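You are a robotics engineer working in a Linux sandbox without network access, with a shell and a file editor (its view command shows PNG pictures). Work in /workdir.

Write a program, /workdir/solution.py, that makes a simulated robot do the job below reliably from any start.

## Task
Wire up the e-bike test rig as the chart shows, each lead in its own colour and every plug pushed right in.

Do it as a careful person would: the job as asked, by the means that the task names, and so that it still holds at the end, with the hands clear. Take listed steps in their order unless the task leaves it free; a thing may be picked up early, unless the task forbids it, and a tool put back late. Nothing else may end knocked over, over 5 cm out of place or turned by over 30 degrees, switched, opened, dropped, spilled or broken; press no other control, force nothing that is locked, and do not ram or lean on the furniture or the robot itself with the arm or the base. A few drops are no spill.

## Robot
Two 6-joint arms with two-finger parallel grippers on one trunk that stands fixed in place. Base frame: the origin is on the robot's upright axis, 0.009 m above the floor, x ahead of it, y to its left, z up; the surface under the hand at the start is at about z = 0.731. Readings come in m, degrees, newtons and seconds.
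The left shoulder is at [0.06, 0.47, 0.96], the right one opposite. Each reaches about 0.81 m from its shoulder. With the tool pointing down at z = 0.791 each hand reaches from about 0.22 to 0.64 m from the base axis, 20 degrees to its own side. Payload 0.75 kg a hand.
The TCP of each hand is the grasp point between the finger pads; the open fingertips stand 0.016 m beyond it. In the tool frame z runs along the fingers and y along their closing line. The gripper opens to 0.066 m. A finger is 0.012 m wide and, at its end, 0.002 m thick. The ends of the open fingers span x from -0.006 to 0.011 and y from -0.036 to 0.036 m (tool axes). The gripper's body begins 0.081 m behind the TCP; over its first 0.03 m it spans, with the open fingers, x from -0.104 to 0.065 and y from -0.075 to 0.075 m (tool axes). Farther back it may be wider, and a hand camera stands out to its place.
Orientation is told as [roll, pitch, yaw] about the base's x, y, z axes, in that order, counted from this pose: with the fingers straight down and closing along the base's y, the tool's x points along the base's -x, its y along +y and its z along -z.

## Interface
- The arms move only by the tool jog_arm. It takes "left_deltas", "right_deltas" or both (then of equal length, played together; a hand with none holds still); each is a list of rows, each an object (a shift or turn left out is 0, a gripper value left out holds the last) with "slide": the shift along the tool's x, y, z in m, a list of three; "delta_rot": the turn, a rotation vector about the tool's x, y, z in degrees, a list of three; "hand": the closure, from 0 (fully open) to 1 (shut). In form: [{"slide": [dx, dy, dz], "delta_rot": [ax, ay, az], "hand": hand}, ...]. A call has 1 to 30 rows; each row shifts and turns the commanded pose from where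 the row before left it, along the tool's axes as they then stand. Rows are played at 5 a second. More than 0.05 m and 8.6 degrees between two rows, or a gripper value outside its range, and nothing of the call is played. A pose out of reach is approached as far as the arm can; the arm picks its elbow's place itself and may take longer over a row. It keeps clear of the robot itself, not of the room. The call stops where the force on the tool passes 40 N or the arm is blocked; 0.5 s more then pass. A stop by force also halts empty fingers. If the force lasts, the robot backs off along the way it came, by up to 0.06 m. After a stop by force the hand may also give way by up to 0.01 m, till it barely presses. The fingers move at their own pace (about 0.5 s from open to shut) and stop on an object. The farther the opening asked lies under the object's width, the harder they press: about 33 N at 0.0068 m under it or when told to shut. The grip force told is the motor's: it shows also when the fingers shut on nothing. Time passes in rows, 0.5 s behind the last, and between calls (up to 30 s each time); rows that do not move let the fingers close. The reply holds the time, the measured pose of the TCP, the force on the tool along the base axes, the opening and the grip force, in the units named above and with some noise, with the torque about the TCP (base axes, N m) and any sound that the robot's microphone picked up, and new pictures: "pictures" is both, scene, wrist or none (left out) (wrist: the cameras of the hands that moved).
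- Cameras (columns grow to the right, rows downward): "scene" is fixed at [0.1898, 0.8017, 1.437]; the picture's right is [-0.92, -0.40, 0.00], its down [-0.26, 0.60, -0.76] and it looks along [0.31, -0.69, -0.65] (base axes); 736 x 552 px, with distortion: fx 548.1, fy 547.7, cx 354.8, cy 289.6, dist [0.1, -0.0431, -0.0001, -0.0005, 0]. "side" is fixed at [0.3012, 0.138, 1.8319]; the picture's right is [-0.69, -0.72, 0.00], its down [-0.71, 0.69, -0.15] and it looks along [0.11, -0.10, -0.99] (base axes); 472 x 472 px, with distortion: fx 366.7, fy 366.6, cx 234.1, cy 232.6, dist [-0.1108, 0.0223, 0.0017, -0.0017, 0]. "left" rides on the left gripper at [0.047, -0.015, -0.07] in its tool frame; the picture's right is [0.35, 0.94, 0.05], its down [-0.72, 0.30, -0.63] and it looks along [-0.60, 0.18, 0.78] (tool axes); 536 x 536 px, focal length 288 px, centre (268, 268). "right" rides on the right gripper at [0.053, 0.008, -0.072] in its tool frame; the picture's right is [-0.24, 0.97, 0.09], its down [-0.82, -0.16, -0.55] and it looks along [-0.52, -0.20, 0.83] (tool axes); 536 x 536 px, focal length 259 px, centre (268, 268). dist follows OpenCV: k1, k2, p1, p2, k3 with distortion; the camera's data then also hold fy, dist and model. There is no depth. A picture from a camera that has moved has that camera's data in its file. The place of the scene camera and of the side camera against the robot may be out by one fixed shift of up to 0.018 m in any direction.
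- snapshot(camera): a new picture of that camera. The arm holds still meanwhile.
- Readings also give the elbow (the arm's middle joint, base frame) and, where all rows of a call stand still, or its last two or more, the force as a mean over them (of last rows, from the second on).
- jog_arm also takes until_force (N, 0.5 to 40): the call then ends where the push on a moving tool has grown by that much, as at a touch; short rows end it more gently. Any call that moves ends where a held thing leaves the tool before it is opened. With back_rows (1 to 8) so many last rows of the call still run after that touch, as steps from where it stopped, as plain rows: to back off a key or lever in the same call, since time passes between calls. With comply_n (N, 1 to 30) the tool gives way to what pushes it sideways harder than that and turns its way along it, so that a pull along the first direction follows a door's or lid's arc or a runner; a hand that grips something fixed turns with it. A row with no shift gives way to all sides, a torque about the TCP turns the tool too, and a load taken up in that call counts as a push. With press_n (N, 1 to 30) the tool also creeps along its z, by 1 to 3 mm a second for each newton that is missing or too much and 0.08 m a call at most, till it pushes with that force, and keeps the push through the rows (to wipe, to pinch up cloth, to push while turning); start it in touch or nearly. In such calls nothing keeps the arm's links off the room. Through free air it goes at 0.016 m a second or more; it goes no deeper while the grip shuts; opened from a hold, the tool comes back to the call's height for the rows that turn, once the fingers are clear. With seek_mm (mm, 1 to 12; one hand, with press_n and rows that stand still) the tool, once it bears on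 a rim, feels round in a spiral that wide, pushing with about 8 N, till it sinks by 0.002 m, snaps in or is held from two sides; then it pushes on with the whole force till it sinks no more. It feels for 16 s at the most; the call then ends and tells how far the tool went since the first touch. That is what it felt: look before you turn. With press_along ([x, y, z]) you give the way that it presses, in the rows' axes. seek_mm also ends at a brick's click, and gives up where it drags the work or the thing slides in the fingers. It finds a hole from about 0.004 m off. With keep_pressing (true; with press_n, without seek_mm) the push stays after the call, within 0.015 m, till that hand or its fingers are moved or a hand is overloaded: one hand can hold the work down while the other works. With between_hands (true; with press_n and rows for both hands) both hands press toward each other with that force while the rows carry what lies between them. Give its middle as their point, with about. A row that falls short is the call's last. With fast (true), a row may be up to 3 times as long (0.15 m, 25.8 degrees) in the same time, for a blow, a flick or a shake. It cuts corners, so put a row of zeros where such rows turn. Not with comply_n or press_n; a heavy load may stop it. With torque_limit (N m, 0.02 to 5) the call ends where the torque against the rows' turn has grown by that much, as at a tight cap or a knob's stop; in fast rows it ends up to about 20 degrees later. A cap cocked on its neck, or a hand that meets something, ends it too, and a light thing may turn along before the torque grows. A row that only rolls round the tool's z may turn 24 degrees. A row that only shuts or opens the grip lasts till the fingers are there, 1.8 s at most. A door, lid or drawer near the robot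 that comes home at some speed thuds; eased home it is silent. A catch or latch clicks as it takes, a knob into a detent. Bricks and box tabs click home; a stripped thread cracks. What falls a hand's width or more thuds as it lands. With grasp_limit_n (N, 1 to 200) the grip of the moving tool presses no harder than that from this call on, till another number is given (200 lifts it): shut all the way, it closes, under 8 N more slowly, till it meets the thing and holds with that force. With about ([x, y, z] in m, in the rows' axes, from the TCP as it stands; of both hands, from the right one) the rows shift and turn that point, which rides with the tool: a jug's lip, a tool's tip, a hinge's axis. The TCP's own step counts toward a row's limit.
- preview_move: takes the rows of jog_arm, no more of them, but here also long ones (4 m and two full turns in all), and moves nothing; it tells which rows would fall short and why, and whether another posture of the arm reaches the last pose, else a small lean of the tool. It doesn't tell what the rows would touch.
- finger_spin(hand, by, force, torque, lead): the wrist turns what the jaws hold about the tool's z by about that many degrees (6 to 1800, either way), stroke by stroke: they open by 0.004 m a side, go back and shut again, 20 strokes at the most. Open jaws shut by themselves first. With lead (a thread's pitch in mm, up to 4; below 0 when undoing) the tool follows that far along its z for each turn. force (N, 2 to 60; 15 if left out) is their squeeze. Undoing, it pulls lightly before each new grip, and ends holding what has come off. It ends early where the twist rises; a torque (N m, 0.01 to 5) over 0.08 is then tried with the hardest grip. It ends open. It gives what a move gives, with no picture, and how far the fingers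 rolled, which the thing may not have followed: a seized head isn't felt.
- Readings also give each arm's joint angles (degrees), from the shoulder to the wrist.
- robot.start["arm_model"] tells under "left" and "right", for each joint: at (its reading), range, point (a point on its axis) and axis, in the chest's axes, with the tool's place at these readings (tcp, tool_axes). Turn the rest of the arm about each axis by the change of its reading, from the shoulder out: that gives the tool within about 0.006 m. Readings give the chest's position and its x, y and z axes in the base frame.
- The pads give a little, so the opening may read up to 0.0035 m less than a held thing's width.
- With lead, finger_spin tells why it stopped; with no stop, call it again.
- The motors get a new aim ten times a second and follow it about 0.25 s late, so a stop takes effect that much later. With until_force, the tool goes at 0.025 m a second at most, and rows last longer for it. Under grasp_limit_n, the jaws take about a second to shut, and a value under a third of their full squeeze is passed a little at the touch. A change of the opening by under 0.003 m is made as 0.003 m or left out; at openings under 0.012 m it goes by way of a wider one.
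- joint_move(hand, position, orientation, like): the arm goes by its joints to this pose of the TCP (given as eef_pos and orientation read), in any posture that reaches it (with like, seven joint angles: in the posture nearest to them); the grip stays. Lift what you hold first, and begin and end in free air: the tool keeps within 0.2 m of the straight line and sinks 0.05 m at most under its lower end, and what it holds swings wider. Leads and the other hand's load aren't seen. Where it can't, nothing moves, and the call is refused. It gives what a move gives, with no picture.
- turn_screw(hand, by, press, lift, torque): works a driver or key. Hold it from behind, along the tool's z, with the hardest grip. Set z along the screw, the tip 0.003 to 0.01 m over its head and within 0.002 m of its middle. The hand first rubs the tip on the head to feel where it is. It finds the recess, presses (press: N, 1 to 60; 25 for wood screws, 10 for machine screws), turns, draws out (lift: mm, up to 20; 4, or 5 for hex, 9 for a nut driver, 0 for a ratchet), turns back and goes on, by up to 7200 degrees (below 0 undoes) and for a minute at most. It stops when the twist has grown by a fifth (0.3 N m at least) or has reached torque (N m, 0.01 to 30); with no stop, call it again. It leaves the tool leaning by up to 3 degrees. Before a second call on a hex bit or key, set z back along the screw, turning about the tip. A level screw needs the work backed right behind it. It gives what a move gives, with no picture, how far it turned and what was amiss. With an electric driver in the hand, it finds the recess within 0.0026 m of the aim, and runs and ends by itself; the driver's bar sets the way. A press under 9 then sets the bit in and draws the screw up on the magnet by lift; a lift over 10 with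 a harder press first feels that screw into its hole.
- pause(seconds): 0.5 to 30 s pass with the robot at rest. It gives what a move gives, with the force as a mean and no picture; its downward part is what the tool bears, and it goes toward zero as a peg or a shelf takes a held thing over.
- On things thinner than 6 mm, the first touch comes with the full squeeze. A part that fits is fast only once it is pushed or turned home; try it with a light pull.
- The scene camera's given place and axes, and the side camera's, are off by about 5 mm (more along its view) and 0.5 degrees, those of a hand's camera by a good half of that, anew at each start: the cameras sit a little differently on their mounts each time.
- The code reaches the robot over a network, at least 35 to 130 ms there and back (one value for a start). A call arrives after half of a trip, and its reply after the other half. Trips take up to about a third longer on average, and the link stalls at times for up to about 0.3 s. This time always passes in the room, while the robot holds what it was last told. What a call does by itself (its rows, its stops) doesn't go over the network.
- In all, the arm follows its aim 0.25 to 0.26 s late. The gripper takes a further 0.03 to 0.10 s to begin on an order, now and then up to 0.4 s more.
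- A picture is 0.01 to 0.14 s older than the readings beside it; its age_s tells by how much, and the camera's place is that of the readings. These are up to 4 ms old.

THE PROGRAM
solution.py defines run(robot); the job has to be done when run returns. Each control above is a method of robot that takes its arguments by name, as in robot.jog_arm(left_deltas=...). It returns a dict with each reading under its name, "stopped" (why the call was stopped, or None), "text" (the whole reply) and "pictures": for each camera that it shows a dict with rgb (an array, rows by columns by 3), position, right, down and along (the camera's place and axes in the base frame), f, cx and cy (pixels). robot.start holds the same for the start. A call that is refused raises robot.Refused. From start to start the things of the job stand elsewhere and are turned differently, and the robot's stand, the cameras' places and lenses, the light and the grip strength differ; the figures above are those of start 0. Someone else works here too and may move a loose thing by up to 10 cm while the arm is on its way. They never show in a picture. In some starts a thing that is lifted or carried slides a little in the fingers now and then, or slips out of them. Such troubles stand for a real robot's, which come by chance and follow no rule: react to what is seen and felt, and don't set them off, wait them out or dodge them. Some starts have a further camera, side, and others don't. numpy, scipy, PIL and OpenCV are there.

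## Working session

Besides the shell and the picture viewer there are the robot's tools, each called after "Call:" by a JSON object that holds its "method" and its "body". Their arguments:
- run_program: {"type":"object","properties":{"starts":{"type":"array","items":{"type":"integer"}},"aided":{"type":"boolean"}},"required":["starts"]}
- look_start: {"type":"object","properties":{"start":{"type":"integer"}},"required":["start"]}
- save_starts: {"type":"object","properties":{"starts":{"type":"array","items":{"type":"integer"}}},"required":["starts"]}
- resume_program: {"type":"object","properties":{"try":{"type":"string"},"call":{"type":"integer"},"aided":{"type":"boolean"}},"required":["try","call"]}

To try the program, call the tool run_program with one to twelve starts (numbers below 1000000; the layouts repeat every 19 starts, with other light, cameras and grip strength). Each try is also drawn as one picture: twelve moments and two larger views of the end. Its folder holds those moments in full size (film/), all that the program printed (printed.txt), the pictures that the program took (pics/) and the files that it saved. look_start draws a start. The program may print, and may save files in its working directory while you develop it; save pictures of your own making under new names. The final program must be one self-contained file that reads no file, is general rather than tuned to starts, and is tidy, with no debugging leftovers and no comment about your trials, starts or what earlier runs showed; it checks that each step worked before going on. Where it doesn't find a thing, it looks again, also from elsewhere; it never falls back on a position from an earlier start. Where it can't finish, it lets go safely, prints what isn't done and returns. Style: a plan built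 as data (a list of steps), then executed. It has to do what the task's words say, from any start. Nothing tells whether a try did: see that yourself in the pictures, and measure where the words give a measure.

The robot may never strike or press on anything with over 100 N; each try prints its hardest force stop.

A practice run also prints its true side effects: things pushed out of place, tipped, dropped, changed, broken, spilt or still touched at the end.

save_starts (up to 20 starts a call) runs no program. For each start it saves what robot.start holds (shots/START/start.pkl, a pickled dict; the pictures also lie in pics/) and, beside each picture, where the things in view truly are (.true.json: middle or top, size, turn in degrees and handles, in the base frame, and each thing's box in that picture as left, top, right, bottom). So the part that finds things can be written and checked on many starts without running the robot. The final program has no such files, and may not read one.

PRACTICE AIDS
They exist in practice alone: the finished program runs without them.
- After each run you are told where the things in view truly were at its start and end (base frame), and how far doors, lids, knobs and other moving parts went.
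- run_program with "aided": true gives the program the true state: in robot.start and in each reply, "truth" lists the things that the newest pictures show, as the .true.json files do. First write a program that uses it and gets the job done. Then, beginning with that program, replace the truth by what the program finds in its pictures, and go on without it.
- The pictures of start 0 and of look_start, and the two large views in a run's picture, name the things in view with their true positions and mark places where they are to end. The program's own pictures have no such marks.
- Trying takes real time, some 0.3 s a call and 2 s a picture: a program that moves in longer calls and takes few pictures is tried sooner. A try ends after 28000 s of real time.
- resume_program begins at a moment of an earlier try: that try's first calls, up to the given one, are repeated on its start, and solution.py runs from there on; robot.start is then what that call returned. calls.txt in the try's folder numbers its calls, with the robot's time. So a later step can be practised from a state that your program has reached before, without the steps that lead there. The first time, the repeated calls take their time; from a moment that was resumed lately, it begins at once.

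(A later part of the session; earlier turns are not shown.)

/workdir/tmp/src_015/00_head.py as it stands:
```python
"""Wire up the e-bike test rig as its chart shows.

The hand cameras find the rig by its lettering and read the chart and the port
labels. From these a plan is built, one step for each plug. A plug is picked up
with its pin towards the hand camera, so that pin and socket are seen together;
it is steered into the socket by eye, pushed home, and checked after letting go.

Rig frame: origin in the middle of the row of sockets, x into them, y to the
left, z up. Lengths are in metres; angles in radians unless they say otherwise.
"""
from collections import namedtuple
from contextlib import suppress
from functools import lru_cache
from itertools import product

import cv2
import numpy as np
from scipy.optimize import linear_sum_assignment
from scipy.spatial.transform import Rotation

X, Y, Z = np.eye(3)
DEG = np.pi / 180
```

```bash
cd /workdir; ls; wc -l src/*; cat mk.sh; cat tmp/full.py tmp/dev_head* tmp/dev_tail*
```

```text
mk.sh
pics
runs
shots
solution.py
src
start0
tmp
   22 src/00_head.py
   96 src/10_geom.py
  138 src/20_print.py
   81 src/30_rig.py
   53 src/35_chart.py
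  223 src/40_plugs.py
  284 src/50_arm.py
  266 src/60_cell.py
  215 src/70_pick.py
  122 src/80_insert.py
  174 src/90_plan.py
 1674 total
#!/bin/bash
# usage: mk.sh extra files...
cd /workdir; cat src/00_head.py tmp/dev_head.py $(ls src/[1-9]*.py) "$@" tmp/dev_tail.py > solution.py; python3 -c "import solution"

_co=carry_out
def carry_out(cell,step,*a):
    save_state(cell);return _co(cell,step,*a)

import pickle as _pickle, time as _time
MMDEG = np.array([1e3, 1e3, 1e3, 57.3, 57.3, 57.3])
_LOG = []
_TRACE = [None]
_T0 = _time.time()
def trace(*a):
    def f(x):
        if isinstance(x, np.ndarray): return '[' + ' '.join(f'{v:.2f}' for v in x.ravel()) + ']'
        if isinstance(x, float): return f'{x:.3f}'
        return str(x)
    print(f'#{len(_LOG)}', *map(f, a), file=_TRACE[0], flush=True)
def _strip(r):
    return {k: ({c: {a: b for a, b in p.items() if a != 'rgb'} | {'png': cv2.imencode('.png', p['rgb'], [cv2.IMWRITE_PNG_COMPRESSION, 1])[1]} for c, p in v.items()} if k == 'pictures' else v) for k, v in r.items()}
_KEEP = {}
def keep(name, value):
    _KEEP[name, len(_LOG)] = value
class _Rec:
    def __init__(s, robot):
        s._r = robot; s.start = robot.start; s.Refused = robot.Refused
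    def __getattr__(s, n):
        def call(**k):
            r = getattr(s._r, n)(**k)
            _LOG.append((n, k, _strip(r), _time.time() - _T0))
            ex = [l for l in r['text'].split('\n') if not l.startswith(('time', 'left_', 'right_', 'chest', 'left joints', 'right joints', 'taken'))]
            if ex: trace('!!', r.get('time'), *ex)
            return r
        return call
def save_state(cell, **more):
    d = {a.side: dict(rig=(a.rig.p, a.rig.R), seat=(a.seat.p, a.seat.R), command=(a.command.p, a.command.R), zeros=a.zeros, sag=a.sag, spread=a.spread, way=a.way, astray=a.astray, slack=dict(a.slack.__dict__)) for a in cell.arms}
    keep('state', _pickle.dumps((d, (dict(cell.filled), dict(cell.hints)), {k: tuple(v) if isinstance(v, tuple) else v for k, v in more.items()})))
def load_state(robot, blob):
    d, filled, more = _pickle.loads(blob)
    robot.start = dict(robot.start); robot.start['pictures'] = {s: dict(position=[0, 0, 0], right=X, down=Y, along=Z) for s in ('left', 'right')}
    cell = Cell(robot); cell.filled, cell.hints = filled
    for a in cell.arms:
        for k, v in d[a.side].items():
            if k == 'slack': a.slack.__dict__.update(v)
            else: setattr(a, k, Pose(*v) if isinstance(v, tuple) else v)
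    cell.marks = controller_marks() + socket_marks() + [m for n, y in zip(PORT_NAMES, BLOCK_Y) for m in label_marks(n, y, 2)]
    return cell, more

_run = run
def run(robot):
    _TRACE[0] = open('trace.txt', 'w')
    try:
        _run(_Rec(robot))
    finally:
        _pickle.dump((_strip(robot.start), _LOG, _KEEP), open('log.pkl', 'wb'))
        print('real', round(_time.time() - _T0), 'cpu', round(_time.process_time()), 'pics', sum(len(x[2].get('pictures') or {}) for x in _LOG))
```

```bash
cd /workdir; cat src/00_head* src/10_geom* src/40_plugs*
```

```text
"""Wire up the e-bike test rig as its chart shows.

The hand cameras find the rig by its lettering and read the chart and the port
labels. From these a plan is built, one step for each plug. A plug is picked up
with its pin towards the hand camera, so that pin and socket are seen together;
it is steered into the socket by eye, pushed home, and checked after letting go.

Rig frame: origin in the middle of the row of sockets, x into them, y to the
left, z up. Lengths are in metres; angles in radians unless they say otherwise.
"""
from collections import namedtuple
from contextlib import suppress
from functools import lru_cache
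from itertools import product

import cv2
import numpy as np
from scipy.optimize import linear_sum_assignment
from scipy.spatial.transform import Rotation

X, Y, Z = np.eye(3)
DEG = np.pi / 180


# ------------------------------------------------------------------ geometry

def unit(v):
    return v / np.linalg.norm(v, axis=-1, keepdims=True)


def turn(rotvec):
    return cv2.Rodrigues(np.asarray(rotvec, float))[0]


def rotvec(matrix):
    return Rotation.from_matrix(matrix).as_rotvec()


def skew(v):
    return np.array([[0, -v[2], v[1]], [v[2], 0, -v[0]], [-v[1], v[0], 0]])


def wrap(angle):
    return (angle + np.pi) % (2 * np.pi) - np.pi


class Pose:
    """A rigid transform. Twists are (shift, turn about the pose's own origin)."""

    def __init__(self, p=(0, 0, 0), R=np.eye(3)):
        self.p, self.R = np.array(p, float), np.array(R, float)

    def __matmul__(self, other):
        return Pose(self.p + self.R @ other.p, self.R @ other.R)

    def __call__(self, points):
        return np.asarray(points) @ self.R.T + self.p

    def inv(self):
        return Pose(-self.R.T @ self.p, self.R.T)

    def shifted(self, shift):
        return Pose(self.p + shift, self.R)

    def plus(self, twist):
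        return Pose(self.p + twist[:3], turn(twist[3:]) @ self.R)

    def minus(self, other):
        return np.r_[self.p - other.p, rotvec(self.R @ other.R.T)]


def frame(position, axes):
    u, _, vt = np.linalg.svd(np.array(axes, float).T)
    return Pose(position, u @ vt)


def camera_pose(picture):
    return frame(picture["position"], [picture[k] for k in ("right", "down", "along")])


class View:
    """A hand camera's picture, with the camera's pose in some frame."""

    def __init__(self, picture, pose):
        self.picture, self.pose, self.f = picture, pose, picture["f"]
        self.rgb = np.asarray(picture["rgb"], np.float32)
        self.grey = cv2.cvtColor(self.rgb, cv2.COLOR_RGB2GRAY)
        self.centre = np.array([picture["cx"], picture["cy"]]) - 0.5

    def local(self, points):
        return (np.asarray(points) - self.pose.p) @ self.pose.R

    def project(self, points):
        q = self.local(points)
        return self.centre + self.f * q[..., :2] / np.maximum(q[..., 2:], 1e-4)

    def rays(self, pixels):
        xy = (np.asarray(pixels) - self.centre) / self.f
        return np.concatenate([xy, np.ones_like(xy[..., :1])], -1) @ self.pose.R.T

    def on_level(self, pixels, z):
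        rays = self.rays(pixels)
        return self.pose.p + rays * (z - self.pose.p[2]) / np.minimum(rays[..., 2:], -1e-3)

    def inside(self, pixels, margin=2):
        size = np.array(self.grey.shape[::-1])
        return np.all((pixels >= margin) & (pixels <= size - 1 - margin), axis=-1)


def sample(image, pixels):
    """Interpolate an image at a two-dimensional array of pixel positions."""
    pixels = np.clip(pixels, -10, 5000).astype(np.float32)
    return cv2.remap(image, pixels, None, cv2.INTER_LINEAR, borderMode=cv2.BORDER_REPLICATE)


def vertex(before, peak, after):
    """Where the parabola through three samples has its top, from the middle one."""
    return np.clip(0.5 * (after - before) / np.maximum(2 * peak - before - after, 1e-9), -1, 1)


# --------------------------------------------------------------------- plugs

HUES = {"red": 0, "orange": 22, "yellow": 46, "green": 122, "blue": 220, "purple": 288}
COLOURS = tuple(HUES)
BODY_LENGTH, BODY_RADIUS, BODY_CHAMFER = 0.0281, 0.0065, 0.001
PIN_LENGTH, BOOT_LENGTH = 0.010, 0.010
LYING_Z = TABLE_Z + BODY_RADIUS
GRID_STEP = 0.001
GRID = (-0.34, -0.5, LYING_Z) + GRID_STEP * np.dstack([*np.mgrid[:340, :1000], np.zeros((340, 1000))])
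OPEN_TABLE = (np.abs(GRID[..., 0] + 0.155) < 0.135) & (np.abs(GRID[..., 1]) < 0.41)


class Plug(namedtuple("Plug", "colour middle axis share", defaults=[0.0])):
    """A plug: the middle of its coloured body, the direction of its pin, and how much of its edge was seen."""

    @property
    def heading(self):
        return np.arctan2(self.axis[1], self.axis[0])

    @property
    def shoulder(self):
        return self.middle + self.axis * BODY_LENGTH / 2

    @property
    def tip(self):
        return self.shoulder + self.axis * PIN_LENGTH

    def moved(self, pose):
        return self._replace(middle=pose(self.middle), axis=pose.R @ self.axis)

    def shifted(self, shift):
        return self._replace(middle=self.middle + shift)


def direction(heading):
    return np.stack([np.cos(heading), np.sin(heading), 0 * heading], axis=-1)


def apart(a, b):
    """The distance between points as seen from above."""
    return np.linalg.norm((a - b)[..., :2], axis=-1)


def clearest(plugs):
    return max(plugs, key=lambda plug: plug.share)


def distinct(plugs):
    """The clearest sighting of each plug, the best first."""
    kept = []
    for plug in sorted(plugs, key=lambda plug: -plug.share):
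        if all(apart(plug.middle, other.middle) > 0.011 for other in kept):
            kept.append(plug)
    return kept


def on_grid(image, points):
    """The values of a top view at a two-dimensional array of points."""
    return sample(np.float32(image), (points - GRID[0, 0])[..., 1::-1] / GRID_STEP)


def plugged(colour, y, depth=PIN_LENGTH):
    """A plug whose pin is this deep in the socket at y."""
    return Plug(colour, np.array([depth - PIN_LENGTH - BODY_LENGTH / 2, y, 0]), X)


def table_colour(view):
    """The colour of the grey table top in this view, scaled to a mean of one."""
    x, y = np.meshgrid(np.linspace(-0.24, -0.02, 40), np.linspace(-0.36, 0.36, 120))
    pixels = view.project(np.dstack([x, y, np.full_like(x, TABLE_Z)]))
    colours = sample(view.rgb, pixels)[view.inside(pixels)] + 1
    if len(colours) < 30:
        return np.ones(3)
    light = colours.mean(axis=1, keepdims=True)
    return np.median((colours / light)[light[:, 0] >= np.median(light)], axis=0)


def colour_names(rgb):
    """For each pixel the index of the lead colour that it has, or -1."""
    hue, saturation, value = cv2.split(cv2.cvtColor(np.float32(rgb), cv2.COLOR_RGB2HSV))
    gaps = np.abs((hue[..., None] - list(HUES.values()) + 180) % 360 - 180)
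    return np.where((saturation > 0.42) & (saturation * value > 24) & (gaps.min(-1) < 32),
                    gaps.argmin(-1), -1)


def chroma_of(view, plug):
    """How strongly each pixel has the plug's own colour, and not that of another lead."""
    rgb = view.rgb / np.float32(table_colour(view))
    body = sample(rgb, view.project(plug.middle + np.outer(np.linspace(-0.012, 0.012, 15), plug.axis))[None])
    body = body[colour_names(body) == COLOURS.index(plug.colour)]
    if not len(body):
        return np.zeros_like(view.grey)
    own = unit(np.median(body - body.mean(axis=1, keepdims=True), axis=0))
    strength, stray = rgb @ own, rgb @ np.cross(own, unit(np.ones(3)))
    return np.float32(strength - np.clip(4 * (np.abs(stray) - 0.2 * strength - 3), 0, np.maximum(strength, 0)))


def outline(view, plug):
    """Points round the body's outline in this view, and the outline's normals in the picture."""
    side = unit(np.cross(plug.axis, plug.middle - view.pose.p))
    angles = np.linspace(0, 2 * np.pi, 40, endpoint=False)[:, None]
    ring = np.cos(angles) * side + np.sin(angles) * np.cross(plug.axis, side)
    points = np.vstack([plug.middle + plug.axis * end * (BODY_LENGTH / 2 - cut)
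                        + ring * (BODY_RADIUS - BODY_CHAMFER + cut)
                        for end in (-1, 1) for cut in (0, BODY_CHAMFER)])
    hull = cv2.convexHull(np.float32(view.project(points)), returnPoints=False).ravel()
    points = points[np.r_[hull, hull[0]]]
    edges = np.diff(view.project(points), axis=0)
    along = np.r_[0, np.cumsum(np.linalg.norm(edges, axis=1))]
    places = np.interp((np.arange(72) + 0.5) / 72 * along[-1], along, np.arange(len(along)))
    i, part = places.astype(int), places[:, None] % 1
    return points[i] * (1 - part) + points[i + 1] * part, unit(edges[i, ::-1] * (1, -1))


def upper_edges(view, plug):
    """Like outline, but along the near rims of the body's ends, whose curves tell its pitch."""
    side = unit(np.cross(plug.axis, plug.middle - view.pose.p))
    angles = np.linspace(-1.05, 1.05, 20)[:, None]
    rim = (np.sin(angles) * side + np.cos(angles) * np.cross(plug.axis, side)) * (BODY_RADIUS - 0.0004)
    flank = np.linspace(1, -1, 20)[:, None] * plug.axis * (BODY_LENGTH / 2 - BODY_CHAMFER)
    end, flanks = plug.axis * BODY_LENGTH / 2, side * BODY_RADIUS
    lines = plug.middle + np.array([end + rim, flanks + flank, rim[::-1] - end, -flanks - flank])
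    normals = unit(np.gradient(view.project(lines), axis=1)[..., ::-1] * (-1, 1))
    return lines.reshape(-1, 3), normals.reshape(-1, 2)


def find_edges(chroma, pixels, normals, reach):
    """How far along each normal the colour ends, and whether it ends clearly there."""
    steps = np.arange(-2 * reach - 5, 2 * reach + 6) / 2
    profile = sample(chroma, pixels[:, None] + steps[:, None] * normals[:, None])
    inner, outer = np.maximum(profile[:, :-6], 0), np.maximum(profile[:, 6:], 0)
    contrast = (inner - outer) / (inner + outer + 8)
    slope = profile[:, 2:-4] - profile[:, 4:-2]
    each = np.arange(len(pixels))
    best = (slope * np.maximum(contrast, 0) ** 2)[:, 2:-2].argmax(axis=1) + 2
    best += np.array([slope[each, best + k] for k in (-1, 0, 1)]).argmax(axis=0) - 1
    place = steps[best + 3] + vertex(*(slope[each, best + k] for k in (-1, 0, 1))) / 2
    return place, contrast[each, best] > 0.3


def fit_plug(view, plug, spread, reach, edges=outline):
    """Fit the body's outline, starting at most reach metres off.

    The spread tells how far the plug may differ from the given one: along its axis, sideways,
    upward, in heading and in pitch.
    """
    chroma = chroma_of(view, plug)
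    side = unit(np.cross(Z, plug.axis))
    axes = np.array([plug.axis, side, np.cross(plug.axis, side)])
    stiffness = np.diag(np.array(spread) ** -2.0)
    state, fitted = np.zeros(5), plug
    first = max(reach * view.f / view.local(plug.middle)[2], 2)
    for pixel_reach in np.ceil(np.geomspace(min(first, 40), 2, 5)).astype(int):
        points, normals = edges(view, fitted)
        pixels = view.project(points)
        miss, clear = find_edges(chroma, pixels, normals, pixel_reach)
        clear &= view.inside(pixels)
        by_shift = -np.einsum("ni,nij->nj", normals, pixel_jacobian(view, points)[:, :, :3]) @ axes.T
        levers = (points - fitted.middle) @ axes.T
        J = np.c_[by_shift, by_shift[:, 1:] * levers[:, :1] - by_shift[:, :1] * levers[:, 1:]]
        wanted, weight = miss + J @ state, clear * 1.0
        for tolerance in np.geomspace(pixel_reach, max(0.15 * pixel_reach, 0.6), 6):
            state = np.linalg.solve(J.T * weight @ J + 0.5 ** 2 * stiffness, J.T * weight @ wanted)
            miss = wanted - J @ state
            weight = clear / (1 + (miss / tolerance) ** 2) ** 2
        fitted = Plug(plug.colour, plug.middle + state[:3] @ axes, unit(plug.axis + state[3:] @ axes[1:]))
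    return fitted._replace(share=np.mean(clear & (np.abs(miss) < 1)))


def top_view(view):
    """The table as seen from above: its colours, and where the view shows it."""
    pixels = view.project(GRID)
    top = cv2.GaussianBlur(sample(view.rgb, pixels), (0, 0), 0.7) / table_colour(view)
    return top, view.inside(pixels) & (unit(GRID - view.pose.p)[..., 2] < -0.5)


def disc(width):
    return cv2.getStructuringElement(cv2.MORPH_ELLIPSE, (width, width))


def lying_plugs(view, names, light):
    """The plugs that lie on the table, given the lead colours and the brightness of its top view."""
    found = []
    for index, colour in enumerate(COLOURS):
        own = cv2.morphologyEx(np.uint8(names == index), cv2.MORPH_CLOSE, disc(3))
        covered = cv2.morphologyEx(own, cv2.MORPH_CLOSE, disc(11)) & cv2.dilate((names >= 0) & ~own, disc(3))
        count, blobs = cv2.connectedComponents(cv2.morphologyEx(own | covered, cv2.MORPH_OPEN, disc(9)))
        for blob in (blobs == number for number in range(1, count)):
            if 70 < own[blob].sum() < 1300:
                found += [fit_lying(view, rough)
                          for rough in rough_plugs(colour, GRID[blob], np.maximum(own, 0.8 * covered), light)]
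    return distinct(plug for plug in found if plug.share > 0.5 and -0.016 < plug.middle[2] - LYING_Z < 0.03)


def rough_plugs(colour, points, mask, light):
    """The best placing, if any fits, of a coloured body with a dark boot over a patch of colour."""
    half, boot = BODY_LENGTH / 2, BODY_LENGTH / 2 + BOOT_LENGTH / 2
    body = list(product(np.linspace(0.002 - half, half - 0.002, 7), (-0.0045, 0, 0.0045)))
    beside = (list(product(np.linspace(-half, half, 5), (-0.0095, 0.0095)))
              + list(product((-half - 0.004, half + 0.004), (-0.005, 0, 0.005))))
    ends = list(product((-boot - 0.001, 0.001 - boot, boot - 0.001, boot + 0.001), (-0.001, 0.001)))
    middles, axes = points[::3], direction(np.arange(0, 360, 7.5) * DEG)
    pattern = np.array(body + beside + ends) @ np.stack([axes, np.cross(Z, axes)], axis=1)
    places = middles[:, None] + pattern.reshape(-1, 3)
    coloured, shade = (on_grid(image, places).reshape(len(middles), len(axes), -1) for image in (mask, light))
    rear, front = shade[..., -8:-4].mean(-1), shade[..., -4:].mean(-1)
    shape = coloured[..., :len(body)].mean(-1) - coloured[..., len(body):-8].mean(-1)
    booted = (front - rear) / (front + rear + 1)
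    i, j = np.unravel_index((shape + 0.3 * booted).argmax(), shape.shape)
    return [Plug(colour, middles[i], axes[j])] if shape[i, j] > 0.5 and booted[i, j] > 0.15 else []


def fit_lying(view, rough):
    """Fit a plug that lies flat, unless it is clearly tipped by its cord."""
    flat = fit_plug(view, rough, (0.01, 0.01, 0.002, 0.3, 0.003), 0.003)
    if flat.share > 0.75:
        return flat
    middle = view.on_level(view.project(rough.middle), LYING_Z + 0.008)
    tipped = clearest(fit_plug(view, Plug(rough.colour, middle, unit(rough.axis + slope * Z)),
                               (0.01, 0.01, 0.003, 0.3, 0.1), 0.003) for slope in (-0.5, 0.35))
    return tipped if tipped.share > flat.share + 0.15 else flat
```

```bash
cd /workdir; cat src/50_arm* src/60_cell*
```

```text
# ---------------------------------------------------------------------- arms

FINGERS_DOWN = np.diag([-1.0, 1.0, -1.0])
FULL_OPENING = 0.066
FINGERTIP = 0.016
JOINT_STIFFNESS = np.array([45, 265, 235, 80, 170, 50])  # N m per radian

# A way to do something: how bad it is, the joint angles that it begins with, and what it is.
Choice = namedtuple("Choice", "cost q what", defaults=(np.inf, None, None))


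def cheapest(choices):
    return min(choices, key=lambda choice: choice.cost, default=Choice())


def about(axis, angle):
    c, s = np.cos(angle), np.sin(angle)
    if axis is Z:
        return np.array([[c, -s, 0], [s, c, 0], [0, 0, 1]])
    if axis is Y:
        return np.array([[c, 0, s], [0, 1, 0], [-s, 0, c]])
    return np.array([[1, 0, 0], [0, c, -s], [0, s, c]])


def attitude(heading, tilt=0.0, roll=0.0):
    """The hand with its camera side towards heading, fingertips tilted that way, then rolled."""
    return about(Z, heading) @ about(X, roll) @ about(Y, -tilt) @ np.diag([1.0, -1.0, -1.0])


def flipped(q):
    """The same pose with the wrist turned over and bent the other way."""
    return wrap(q * (1, 1, 1, 1, -1, 1) + np.pi * np.array([0, 0, 0, 1, 0, 1]))


def winding(q0, q1):
    """About how far the hand turns round the vertical from one posture to another."""
    return (q1 - q0) @ (1, 0, 0, -1, 0, -1)


class Linkage:
    """The arm's ideal geometry in the base frame: a turret, two links and a spherical wrist."""

    def __init__(self, start, side):
        model = start["arm_model"][side]
        chest = frame(start["chest position"], start["chest axes"])
        self.shoulder, elbow, wrist = chest(model["point"])[[1, 3, 5]]
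        self.upper, self.fore, self.hand = np.linalg.norm(
            np.diff([self.shoulder, elbow, wrist, chest(model["tcp"])], axis=0), axis=1)
        self.crank = np.arctan2(0.06, 0.3)
        sense = np.sign(model["axis"][0][2])
        self.sense = np.array([sense, 1, 1, sense, 1, sense])
        self.low, self.high = np.delete(model["range"], 2, axis=0).T * DEG

    def angles(self, reading):
        return np.delete(reading, 2) * self.sense * DEG

    def forward(self, q):
        """The tool's pose and the twist that each joint gives it."""
        turret = about(Z, q[0])
        elbow = self.shoulder + turret @ about(Y, q[1] + self.crank)[:, 2] * self.upper
        forearm = turret @ about(Y, q[1] + q[2]) @ about(Z, q[3])
        wrist = elbow + forearm[:, 2] * self.fore
        R = forearm @ about(Y, q[4]) @ about(Z, q[5])
        tool = Pose(wrist + R[:, 2] * self.hand, R)
        axes = np.array([Z, turret[:, 1], turret[:, 1], forearm[:, 2], forearm[:, 1], R[:, 2]])
        levers = tool.p - np.array([self.shoulder, self.shoulder, elbow, wrist, wrist, wrist])
        return tool, np.vstack([np.cross(axes, levers).T, axes.T])

    def inverse(self, pose, near=None):
        """Joint angles for the pose, continuing from near, or else with the wrist bent down."""
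        x, y, z = pose.p - pose.R[:, 2] * self.hand - self.shoulder
        cosine = (x * x + y * y + z * z - self.upper ** 2 - self.fore ** 2) / (2 * self.upper * self.fore)
        bend = np.arccos(np.clip(cosine, -1, 1))
        lean = np.arctan2(np.hypot(x, y), z) - np.arctan2(self.fore * np.sin(bend),
                                                          self.upper + self.fore * np.cos(bend))
        heading = np.arctan2(y, x)
        M = (about(Z, heading) @ about(Y, lean + bend)).T @ pose.R
        q = np.array([heading, lean - self.crank, bend + self.crank, np.arctan2(M[1, 2], M[0, 2]),
                      np.arccos(np.clip(M[2, 2], -1, 1)), np.arctan2(M[2, 1], -M[2, 0])])
        if near is None:
            return q
        return near + min(wrap(q - near), wrap(flipped(q) - near), key=np.linalg.norm)

    def loads(self, q):
        """The torque of the arm's weight about each joint, roughly, less its usual value."""
        tool, J = self.forward(q)
        hand = J[2] - np.cross(J[3:].T, tool.R[:, 2])[:, 2] * (self.hand - 0.09)
        upper, fore = np.sin(q[1] + self.crank), np.sin(q[1] + q[2])
        return np.array([0, 3.8 * upper + 1.3 * fore - 7, 1.3 * fore - 3.5, 0, 0, 0]) - 7.5 * hand

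    def room(self, q):
        """How far the joints are from their limits, and the elbow from being nearly straight."""
        return min(np.minimum(q - self.low, self.high - q).min(), q[2] - self.crank - 14 * DEG)

    def strain(self, q):
        """How awkward the posture is; infinite if it is out of reach."""
        room = self.room(q)
        if room < 5 * DEG:
            return np.inf
        return (max(0.35 - room, 0) / 0.12) ** 2 + (max(0.35 - abs(q[4]), 0) / 0.08) ** 2

    def route(self, q0, q1, arch=0.0):
        """Postures that take the TCP straight or in an arch to the second, the wrist turning evenly.

        Where the wrist goes from one bend to the other, it does not turn while it is nearly straight.
        """
        first, last = self.forward(q0)[0].p, self.forward(q1)[0].p
        parts = np.linspace(0, 1, 2 + int(max(np.linalg.norm(last - first) / 0.02, np.abs(q1 - q0).max() / 0.07)))
        knots, wrists = (0, 1), np.array([q0, q1])[:, 3:]
        if q0[4] * q1[4] < 0:
            middle, bend = wrists.mean(axis=0) * (1, 0, 1), np.sign(q0[4]) * 14 * DEG * Y
            knots, wrists = (0, 0.46, 0.54, 1), np.array([q0[3:], middle + bend, middle - bend, q1[3:]])
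        path = [q0]
        for t in parts[1:-1]:
            q = np.r_[path[-1][:3], [np.interp(t, knots, angles) for angles in wrists.T]]
            for _ in range(4):
                tool, J = self.forward(q)
                miss = first + t * (last - first) + arch * np.sin(np.pi * t) * Z - tool.p
                q[:3] += np.linalg.solve(J[:3, :3].T @ J[:3, :3] + 1e-4 * np.eye(3), J[:3, :3].T @ miss)
                q[2] = max(q[2], self.crank + 16 * DEG)
            path.append(q)
        return np.array(path + [q1])


class Slack:
    """Learns how far each joint's command must lead it, by its load and direction of travel."""

    def __init__(self):
        self.state = np.zeros((6, 6))
        self.state[:, 2] = np.array([0.17, 0.75, 0.45, 0.1, 0.22, 0.05]) * DEG
        self.size = np.array([0.15, 0.5, 0.4, 0.5, 0.25, 0.2]) * DEG
        self.spread = np.array([np.diag((np.array([1, 1, 0.7, 0.3, 0.2, 0.2]) * size) ** 2)
                                for size in self.size])

    @staticmethod
    def features(loads, way):
        return np.stack([np.ones(6), loads, way, way * loads, way > 0, way < 0], axis=1)

    def lead(self, loads, way):
        return (self.features(loads, way) * self.state).sum(1)

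    def learn(self, loads, way, lead, noise, distance):
        for j, feature in enumerate(self.features(loads, way)):
            drift = (self.size[j] * (0.05 + min(distance, 0.25))) ** 2
            self.spread[j] += np.diag([0, 0, 0, 0, drift, drift])
            surprise = lead[j] - feature @ self.state[j]
            gain = self.spread[j] @ feature
            gain /= max(feature @ gain + noise[j] ** 2, (surprise / 2.5) ** 2)
            self.state[j] += gain * surprise
            self.spread[j] -= np.outer(gain, feature @ self.spread[j])


class Arm:
    """One arm: its readings, its command, and where its hand truly is in the rig frame.

    The truth differs from the readings by errors that are estimated from pictures of the rig:
    the base's place (4), the joints' zeros (6), their sag (6) and the camera's seat (6).
    """

    def __init__(self, start, side):
        self.side, self.sign = side, 1 if side == "left" else -1
        self.linkage, self.slack = Linkage(start, side), Slack()
        self.read(start)
        self.command, self.way = self.reading, np.zeros(6)
        self.astray = True  # the command is not known exactly
        self.held = self.taken = None  # the plug in the fingers: in the tool frame, and as it lay
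        self.seat = self.reading.inv() @ camera_pose(start["pictures"][side])
        self.rig = Pose()
        self.zeros, self.sag = np.zeros(6), np.zeros(6)
        self.spread = np.diag(np.r_[0.03, 0.03, 0.025, 0.12, 1e-4, 0.015, 0.02, [0.04] * 3,
                                    1e-4, 0.001, 0.002, 0.01, 0.01, 1e-4, [0.004] * 3, [0.006] * 3] ** 2)

    def read(self, reply):
        angles = reply[self.side + "_orientation"]
        self.reading = Pose(reply[self.side + "_eef_pos"],
                            Rotation.from_euler("xyz", angles, degrees=True).as_matrix() @ FINGERS_DOWN)
        self.q = self.linkage.inverse(self.reading, self.linkage.angles(reply[self.side + "_joint angles"]))
        self.width = reply[self.side + "_width"]
        self.force = np.array(reply[self.side + "_contact_force"])

    def error(self, q):
        return self.zeros + self.sag * self.linkage.loads(q)

    def tool_at(self, q):
        return self.rig.inv() @ self.linkage.forward(q + self.error(q))[0]

    @property
    def tool(self):
        return self.tool_at(self.q)

    def joints_for(self, tool, near=None):
        q = self.linkage.inverse(self.rig @ tool, near)
        return q - self.error(q)

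    def postures(self, *tools):
        """For either wrist posture that reaches all these nearby poses: its strain and last joint angles."""
        usual = self.linkage.inverse(self.rig @ tools[0])
        for near in (usual, flipped(usual)):
            if self.linkage.room(near) > 0:
                joints = [self.joints_for(tool, near) for tool in tools]
                strain = max(map(self.linkage.strain, joints)) + 0.7 * (near is not usual)
                if strain < np.inf:
                    yield Choice(strain, joints[-1])

    def give(self, point, force):
        """By how much the command must be ahead for this point of the tool to press with this force."""
        tool, J = self.linkage.forward(self.q)
        force = self.rig.R @ force
        return J @ (J.T @ np.r_[force, np.cross(tool.R @ point, force)] / JOINT_STIFFNESS)

    def calibrate(self, view, marks, guess=None, learn=True):
        """Place the view by the rig's marks and learn from it. Returns how many marks agree."""
        tool, J = self.linkage.forward(self.q + self.error(self.q))
        camera = tool @ self.seat
        J[:3] -= skew(camera.p - tool.p) @ J[3:]
        by_rig = -np.c_[np.eye(6, 3), np.r_[np.cross(Z, camera.p - self.rig.p), Z]]
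        H = np.kron(np.eye(2), self.rig.R.T) @ np.c_[by_rig, J, J * self.linkage.loads(self.q),
                                                     np.kron(np.eye(2), tool.R)]
        prior = self.rig.inv() @ camera
        spread = H @ self.spread @ H.T + np.diag([0.001] * 3 + [0.005] * 3) ** 2 * (1 if learn else 16)
        nearest = min(np.linalg.norm(mark.middle - prior.p) for mark in marks)
        doubt = np.sqrt(np.diag(spread)[:3].max() + np.diag(spread)[3:].max() * nearest ** 2)
        reach = max(min(4 * doubt, 0.036) * view.f / nearest, 10)
        view.pose = guess or prior
        agree, information = register(view, marks, prior, spread, (reach, 6, 2))
        surprise = view.pose.minus(prior)
        trace("cal", self.side, agree, surprise * MMDEG, float(surprise @ np.linalg.solve(spread, surprise)))
        if agree < 3 or surprise @ np.linalg.solve(spread, surprise) > 8 * agree:
            view.pose = prior
            return 0
        if learn and agree >= 5:
            gain = self.spread @ H.T @ np.linalg.inv(spread)
            change = gain @ surprise
            self.spread -= gain @ (spread - np.linalg.inv(information + np.linalg.inv(spread))) @ gain.T
            self.rig = self.rig.plus(np.r_[change[:3], 0, 0, change[3]])
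            self.zeros += change[4:10]
            self.sag += change[10:16]
            self.seat = self.seat.plus(change[16:])
        return agree

    def at_ease(self):
        """The command under which the arm stays where it is and presses on nothing."""
        return self.linkage.forward(self.q + self.slack.lead(self.linkage.loads(self.q), np.zeros(6)))[0]

    def commands(self, path):
        """Commanded poses that take the joints along the path in spite of their friction."""
        poses = []
        for before, q in zip(path, path[1:]):
            self.way = np.where(np.abs(q - before) > 0.02 * DEG, np.sign(q - before), self.way)
            poses.append(self.linkage.forward(q + self.slack.lead(self.linkage.loads(q), self.way))[0])
        return poses

    def rows(self, poses, pace, least=1e-9):
        """Rows through the commanded poses, each at most pace times as long as an ordinary one.

        The way to each pose counts as at least so many ordinary rows.
        """
        poses = [self.command] + poses
        twists = np.array([b.minus(a) for a, b in zip(poses, poses[1:])])
        lengths = np.maximum(np.linalg.norm(twists[:, :3], axis=1) / 0.049,
                             np.linalg.norm(twists[:, 3:], axis=1) / (8.4 * DEG)).clip(least)
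        along = np.r_[0, np.cumsum(lengths)]
        rows = []
        for s in np.linspace(0, along[-1], int(np.ceil(along[-1] / pace)) + 1)[1:]:
            i = min(np.searchsorted(along, s), len(twists)) - 1
            pose = poses[i].plus(twists[i] * (s - along[i]) / lengths[i])
            step = self.command.inv() @ pose
            rows.append({"slide": step.p.tolist(), "delta_rot": (rotvec(step.R) / DEG).tolist()})
            self.command = pose
        return rows

    def learn_slack(self, path):
        """Compare readings and command after a free move, for the joints that ran steadily to its end."""
        lead = self.linkage.inverse(self.command, self.q) - self.q
        turned = np.cumsum(np.diff(path, axis=0)[::-1] * self.way < 0, axis=0) > 0
        run = np.abs(np.diff(path, axis=0)[::-1] * ~turned).sum(axis=0)
        steady = run > np.where(turned[-1], 3 * DEG, 0.15 * DEG)
        noise = 0.1 * self.slack.size + 0.05 * DEG * np.array([0, 0, 0, 1, 0, 1]) / max(np.sin(self.q[4]), 0.05)
        self.slack.learn(self.linkage.loads(self.q), self.way, lead, np.where(steady, noise, np.inf),
                         np.abs(path[-1] - path[0])[:3].max())
        keep("slack" + self.side, (self.q.copy(), lead, self.way * steady))
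        trace("slack", self.side, "lead", lead / DEG, "way", "".join("-0+"[int(w) + 1] for w in self.way * steady), "miss", self.linkage.forward(self.q)[0].minus(self.linkage.forward(path[-1])[0]) * MMDEG)


# -------------------------------------------------------- moving and looking

STILL = {"slide": [0, 0, 0]}
CARRY_Z = 0.032


class Setback(Exception):
    """Something did not work this time."""


def closure(opening):
    return float(np.clip(1 - opening / FULL_OPENING, 0, 1))


def hand_points(opening):
    """Points on the hand in tool axes: the fingers' edges, then the gripper's body and camera."""
    fingers = [(0.001 + edge * (0.007 + 0.25 * back), side * (opening / 2 + outer * (0.002 + 0.41 * back)),
                FINGERTIP - back)
               for back in np.linspace(0, 0.097, 13) for edge in (-1, 1) for side in (-1, 1) for outer in (0, 1)]
    body = list(product(np.linspace(-0.104, 0.065, 9), (-0.03, -0.01, 0.01, 0.03), (-0.081, -0.125)))
    camera = list(product((0.035, 0.075), (-0.035, 0.035), (-0.07, -0.1)))
    return np.array(fingers), np.array(body + camera)


def clearance(tool, opening, filled=()):
    """How far the hand is from the rig, from plugs in these sockets and, with its body, from the table."""
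    fingers, body = (tool(points) for points in hand_points(opening))
    x, y, z = np.vstack([fingers, body]).T
    gaps = [np.maximum(front - x, z - top) for front, top in RIG_STEPS]
    gaps += [np.max([-0.045 - x, np.abs(y - socket) - 0.008, z - 0.008], axis=0) for socket in filled]
    return min(np.min(gaps), body[:, 2].min() - TABLE_Z - 0.012)


def straight_path(arm, poses):
    """Postures along straight lines through the poses."""
    path = [arm.q]
    for pose in poses:
        q = arm.joints_for(pose, path[-1])
        if arm.linkage.room(q) < 0:
            raise Setback(f"the {arm.side} arm cannot reach there")
        path.extend(arm.linkage.route(path[-1], q)[1:])


class Cell:
    """The robot at the rig. Poses are those of the hand's TCP in the rig frame."""

    def __init__(self, robot):
        self.robot = robot
        self.arms = [Arm(robot.start, side) for side in ("left", "right")]
        self.marks = []
        self.filled = {}  # for the y of each socket that holds a plug, its colour
        self.leads = np.full(GRID.shape[:2], -1)  # the lead colour last seen at each point of the table
        self.hints = {}  # for each colour, the y at which to look first for its plugs
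        self.troubles = {}  # for each step of the plan, its last setback

    def anchors(self, colour):
        """Where the lead's cord leaves those of its plugs that are in sockets, as seen from above."""
        return [np.array([-0.045, y, LYING_Z]) for y in self.filled if self.filled[y] == colour]

    def note(self, reply):
        for arm in self.arms:
            arm.read(reply)
        return reply

    def resync(self, arm):
        """Make the arm's command known again, by ordering it outright to where it stands."""
        pose = arm.at_ease()
        angles = Rotation.from_matrix(pose.R @ FINGERS_DOWN).as_euler("xyz", degrees=True)
        with suppress(self.robot.Refused):
            self.note(self.robot.joint_move(hand=arm.side, position=pose.p.tolist(), orientation=angles.tolist(),
                                            like=np.insert(arm.q * arm.linkage.sense / DEG, 2, 0).tolist()))
            arm.command, arm.astray = pose, False

    def play(self, arm, rows, look=False, **options):
        """Play the arm's rows. Returns the last reply."""
        for first in range(0, len(rows), 30):
            options[arm.side + "_deltas"] = rows[first:first + 30]
            options["pictures"] = "wrist" if look and first + 30 >= len(rows) else "none"
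            reply = self.note(self.robot.jog_arm(**options))
            if reply["stopped"] or "out of reach" in reply["text"]:
                arm.command, arm.astray = arm.reading, True
                raise Setback(f"a move was cut short ({reply['stopped'] or 'out of reach'})")
        return reply

    def follow(self, arm, path, pace=1.0, opening=None, look=False):
        """Take the arm through the postures in free air; with look, return the view from the last."""
        swings = np.abs(np.diff(path, axis=0)).max(axis=1) / (11 * DEG) + 1e-9
        rows = arm.rows(arm.commands(path), pace, swings) + [STILL] * (2 if look else 1)
        if opening is not None:
            rows[0]["hand"] = closure(opening)
        reply = self.play(arm, rows, look, fast=pace > 1)
        if np.abs(arm.q - path[-1]).max() > 45 * DEG:
            raise Setback(f"the {arm.side} wrist did not follow")
        arm.learn_slack(path)
        return self.view(arm, reply) if look else None

    def move(self, arm, *poses, **manner):
        """Take the hand straight through poses that are close by."""
        return self.follow(arm, straight_path(arm, poses), **manner)

    def view(self, arm, reply, learn=True):
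        view = View(reply["pictures"][arm.side], arm.tool @ arm.seat)
        view.agree = arm.calibrate(view, self.marks, learn=learn) if self.marks else 0
        view.tool = view.pose @ arm.seat.inv()
        keep(arm.side, (view.pose.p, view.pose.R))
        return view

    def fly(self, arm, q, pace=2.0, **manner):
        """Take the hand to a posture by a way that keeps clear of the table and the rig."""
        if arm.tool.p[2] < CARRY_Z - 0.005:
            self.move(arm, arm.tool.shifted((CARRY_Z + 0.012 - arm.tool.p[2]) * Z), pace=0.5)
        if arm.astray and not arm.held:
            self.resync(arm)
        path = max((arm.linkage.route(arm.q, q, arch) for arch in (0, 0.03, 0.07, 0.14)),
                   key=lambda path: min(0.015, *(clearance(arm.tool_at(q), arm.width, self.filled) for q in path)))
        return self.follow(arm, path, pace, **manner)

    def rest(self, arm):
        """Let the hand wait high up in front of its own shoulder."""
        pose = Pose(arm.linkage.shoulder + (0.3, -0.04 * arm.sign, 0.02), FINGERS_DOWN)
        if np.linalg.norm(arm.reading.p - pose.p) > 0.05:
            self.fly(arm, arm.linkage.inverse(pose))

    def travel(self, arm, choice, **manner):
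        """Fly to the chosen posture, with the other hand out of the way."""
        if choice.cost == np.inf:
            raise Setback(f"the {arm.side} arm cannot reach there")
        self.rest(self.arms[arm is self.arms[0]])
        return self.fly(arm, choice.q, **manner)

    def look_at(self, target, ray, distance, headings, arms=None, inward=12 * DEG):
        """Look at the target along about this ray, with the arm that does so most easily.

        The line of sight leans inward from the fingers' direction, towards their tips.
        """
        sight, choices = about(Y, -inward) @ Z, []
        for heading, tilt, roll in product(headings, range(-70, 51, 10), (-30, -15, 0, 15, 30)):
            R = attitude(heading * DEG, tilt * DEG, roll * DEG)
            askew = np.arccos(min(R @ sight @ unit(np.array(ray)), 1)) / DEG
            for arm in (arms or self.arms) if askew < 40 else ():
                pose = Pose(target - R @ (distance * sight + arm.seat.p), R)
                q = arm.joints_for(pose)
                if clearance(pose, FULL_OPENING) > 0.035:
                    cost = 0.4 * arm.linkage.strain(q) + (askew / 12) ** 2 + 0.3 * np.abs(q - arm.q).max()
                    choices.append(Choice(cost, q, arm))
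        best = cheapest(choices)
        if best.cost == np.inf:
            raise Setback("no hand can look there")
        return self.travel(best.what, best, look=True, opening=FULL_OPENING)


# -------------------------------------------------------------------- survey

def find_rig(cell):
    """Find the rig with one hand's camera, and give both arms that first idea of its place."""
    for y, tilt, arm in product((0.17, 0.3, 0.05), (-42, -30), cell.arms):
        pose = Pose((0.36, y * arm.sign, 0.94), attitude(np.pi, tilt * DEG))
        view = cell.travel(arm, cheapest(arm.postures(pose)), look=True)
        rig, agree = spot_rig(view)
        trace("spot", arm.side, agree)
        if agree >= 17:
            for each in cell.arms:
                each.rig = Pose(rig.p, about(Z, rotvec(rig.R)[2]))
            cell.marks = controller_marks() + socket_marks()
            arm.calibrate(view, cell.marks, guess=rig.inv() @ view.pose)
            return
    raise Setback("the rig was not found")


def read_labels(cell):
    """Each hand reads the port blocks on its side. Returns their names from left to right."""
    fixed, legend = controller_marks() + socket_marks(), Legend(PORT_NAMES)
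    cell.marks = fixed + [mark for name, y in product(PORT_NAMES, BLOCK_Y)
                          for mark in label_marks(name, y, len(name))]
    for y, distance in ((0.2, 0.3), (0.26, 0.24), (0.14, 0.34)):
        for arm in sorted(cell.arms, key=lambda arm: abs(arm.reading.p[1])):
            view = cell.look_at((0, y * arm.sign, 0.01), (1, 0, -1), distance, [180], [arm])
            if view.agree:
                legend.add(label_scores(view))
        trace("labels", legend.reading(), np.sort(legend.scores)[:, -2:])
        if legend.reading():
            cell.marks = fixed + [mark for name, y in zip(legend.reading(), BLOCK_Y)
                                  for mark in label_marks(name, y, 2)]
            return legend.reading()
    raise Setback("the port labels could not be read")


def read_chart(cell):
    """The chart's rows: controller number, lead colour and port name."""
    legends = Legend(NUMBERS), Legend(HUES), Legend(PORT_NAMES)
    for shift in (0 * Y, -0.1 * Y - 0.05 * Z, 0.1 * Y - 0.05 * Z, -0.1 * Y + 0.05 * Z, 0.1 * Y + 0.05 * Z):
        view = cell.look_at(CHART_MIDDLE + shift, (1, 0, -0.35), 0.48, [165, 180, 195])
        for legend, scores in zip(legends, chart_scores(view)):
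            legend.add(scores)
            trace("chart", legend.reading(), np.sort(legend.scores)[:, -2:])
        if all(legend.reading() for legend in legends):
            return list(zip(*(legend.reading() for legend in legends)))
    raise Setback("the chart could not be read")


def tune(cell, arm):
    """Look at the rig with the hand turned several ways, to learn how its camera truly sits."""
    y = np.clip(arm.rig.inv()(arm.linkage.shoulder)[1] * arm.sign - 0.3, 0.22, 0.33) * arm.sign
    for headings in ([-90, -60, 60, 90], [-20, 0, 20]):
        with suppress(Setback):
            cell.look_at((0, y, 0.01), (0.5, 0, -1), 0.19, headings, [arm])


def past_fingers(view, points):
    """Which points the view shows beyond the fingertips, where the fingers cannot hide them."""
    edge = view.tool((0.0105, 0, FINGERTIP)) - view.pose.p
    return (points - view.pose.p) @ np.cross(view.tool.R[:, 1], edge) > 0


def loose_plugs(cell, view):
    """The plugs that lie loose in this view. Also notes where the leads run."""
    top, shown = top_view(view)
    names = np.where(shown, colour_names(top), -1)
    cell.leads = np.where(shown & past_fingers(view, GRID) | (names >= 0), names, cell.leads)
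    seated = [view.on_level(view.project(plugged(colour, y).middle), LYING_Z) for y, colour in cell.filled.items()]
    plugs = [plug for plug in lying_plugs(view, names, top.max(axis=2))
             if all(apart(plug.middle, middle) > 0.012 for middle in seated)]
    trace("loose", *[f"{p.colour}({p.middle[0]*1e3:.0f},{p.middle[1]*1e3:.0f},{p.middle[2]*1e3:.1f},{p.heading/DEG:.0f},{p.axis[2]/DEG:.0f},{p.share*100:.0f}%)" for p in plugs])
    keep("loose", [tuple(p) for p in plugs])
    return plugs


def look_at_table(cell, y, ray=-Z, distance=0.34):
    return loose_plugs(cell, cell.look_at((-0.135, y, TABLE_Z), ray, distance, (-20, 0, 20, 160, 180, 200),
                                          inward=22 * DEG))


def cord_ends(cell, colour):
    """Where the lead was last seen to end, away from its socket: a guess at a plug that cannot be made out."""
    points = GRID[(cell.leads == COLOURS.index(colour)) & OPEN_TABLE]
    points = points[::1 + len(points) // 600]
    ends = []
    for point in points:
        near = points[apart(points, point) < 0.04]
        if len(near) > len(points) / 25 and all(apart(point, anchor) > 0.06 for anchor in cell.anchors(colour)):
            ends.append((point, point - near.mean(axis=0)))
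    ends.sort(key=lambda end: np.linalg.norm(end[1]))
    return [Plug(colour, point - 0.005 * unit(outward), unit(outward)) for point, outward in ends[-1:]]


def find_plugs(cell, colour):
    """Look for the lead's loose plugs, first where they are likely to be, then from elsewhere."""
    hint = np.clip(cell.hints.get(colour, 0), -0.32, 0.32)
    places = sorted((hint, -0.3, -0.1, 0.1, 0.3), key=lambda y: abs(y - hint) + (0 < abs(y - hint) < 0.08))
    count, plugs = 2 - len(cell.anchors(colour)), []
    for ray, distance in ((0.1 * X - Z, 0.34), (0.45 * X - Z, 0.25)):
        for y in places:
            with suppress(Setback):
                seen = look_at_table(cell, y, ray, distance)
                plugs = distinct(plugs + [plug for plug in seen if plug.colour == colour])[:count]
            if sum(plug.share > 0.7 for plug in plugs) == count:
                break
        if plugs:
            return plugs
    plugs = cord_ends(cell, colour)
    if not plugs:
        raise Setback(f"no loose {colour} plug was found")
    return plugs
```

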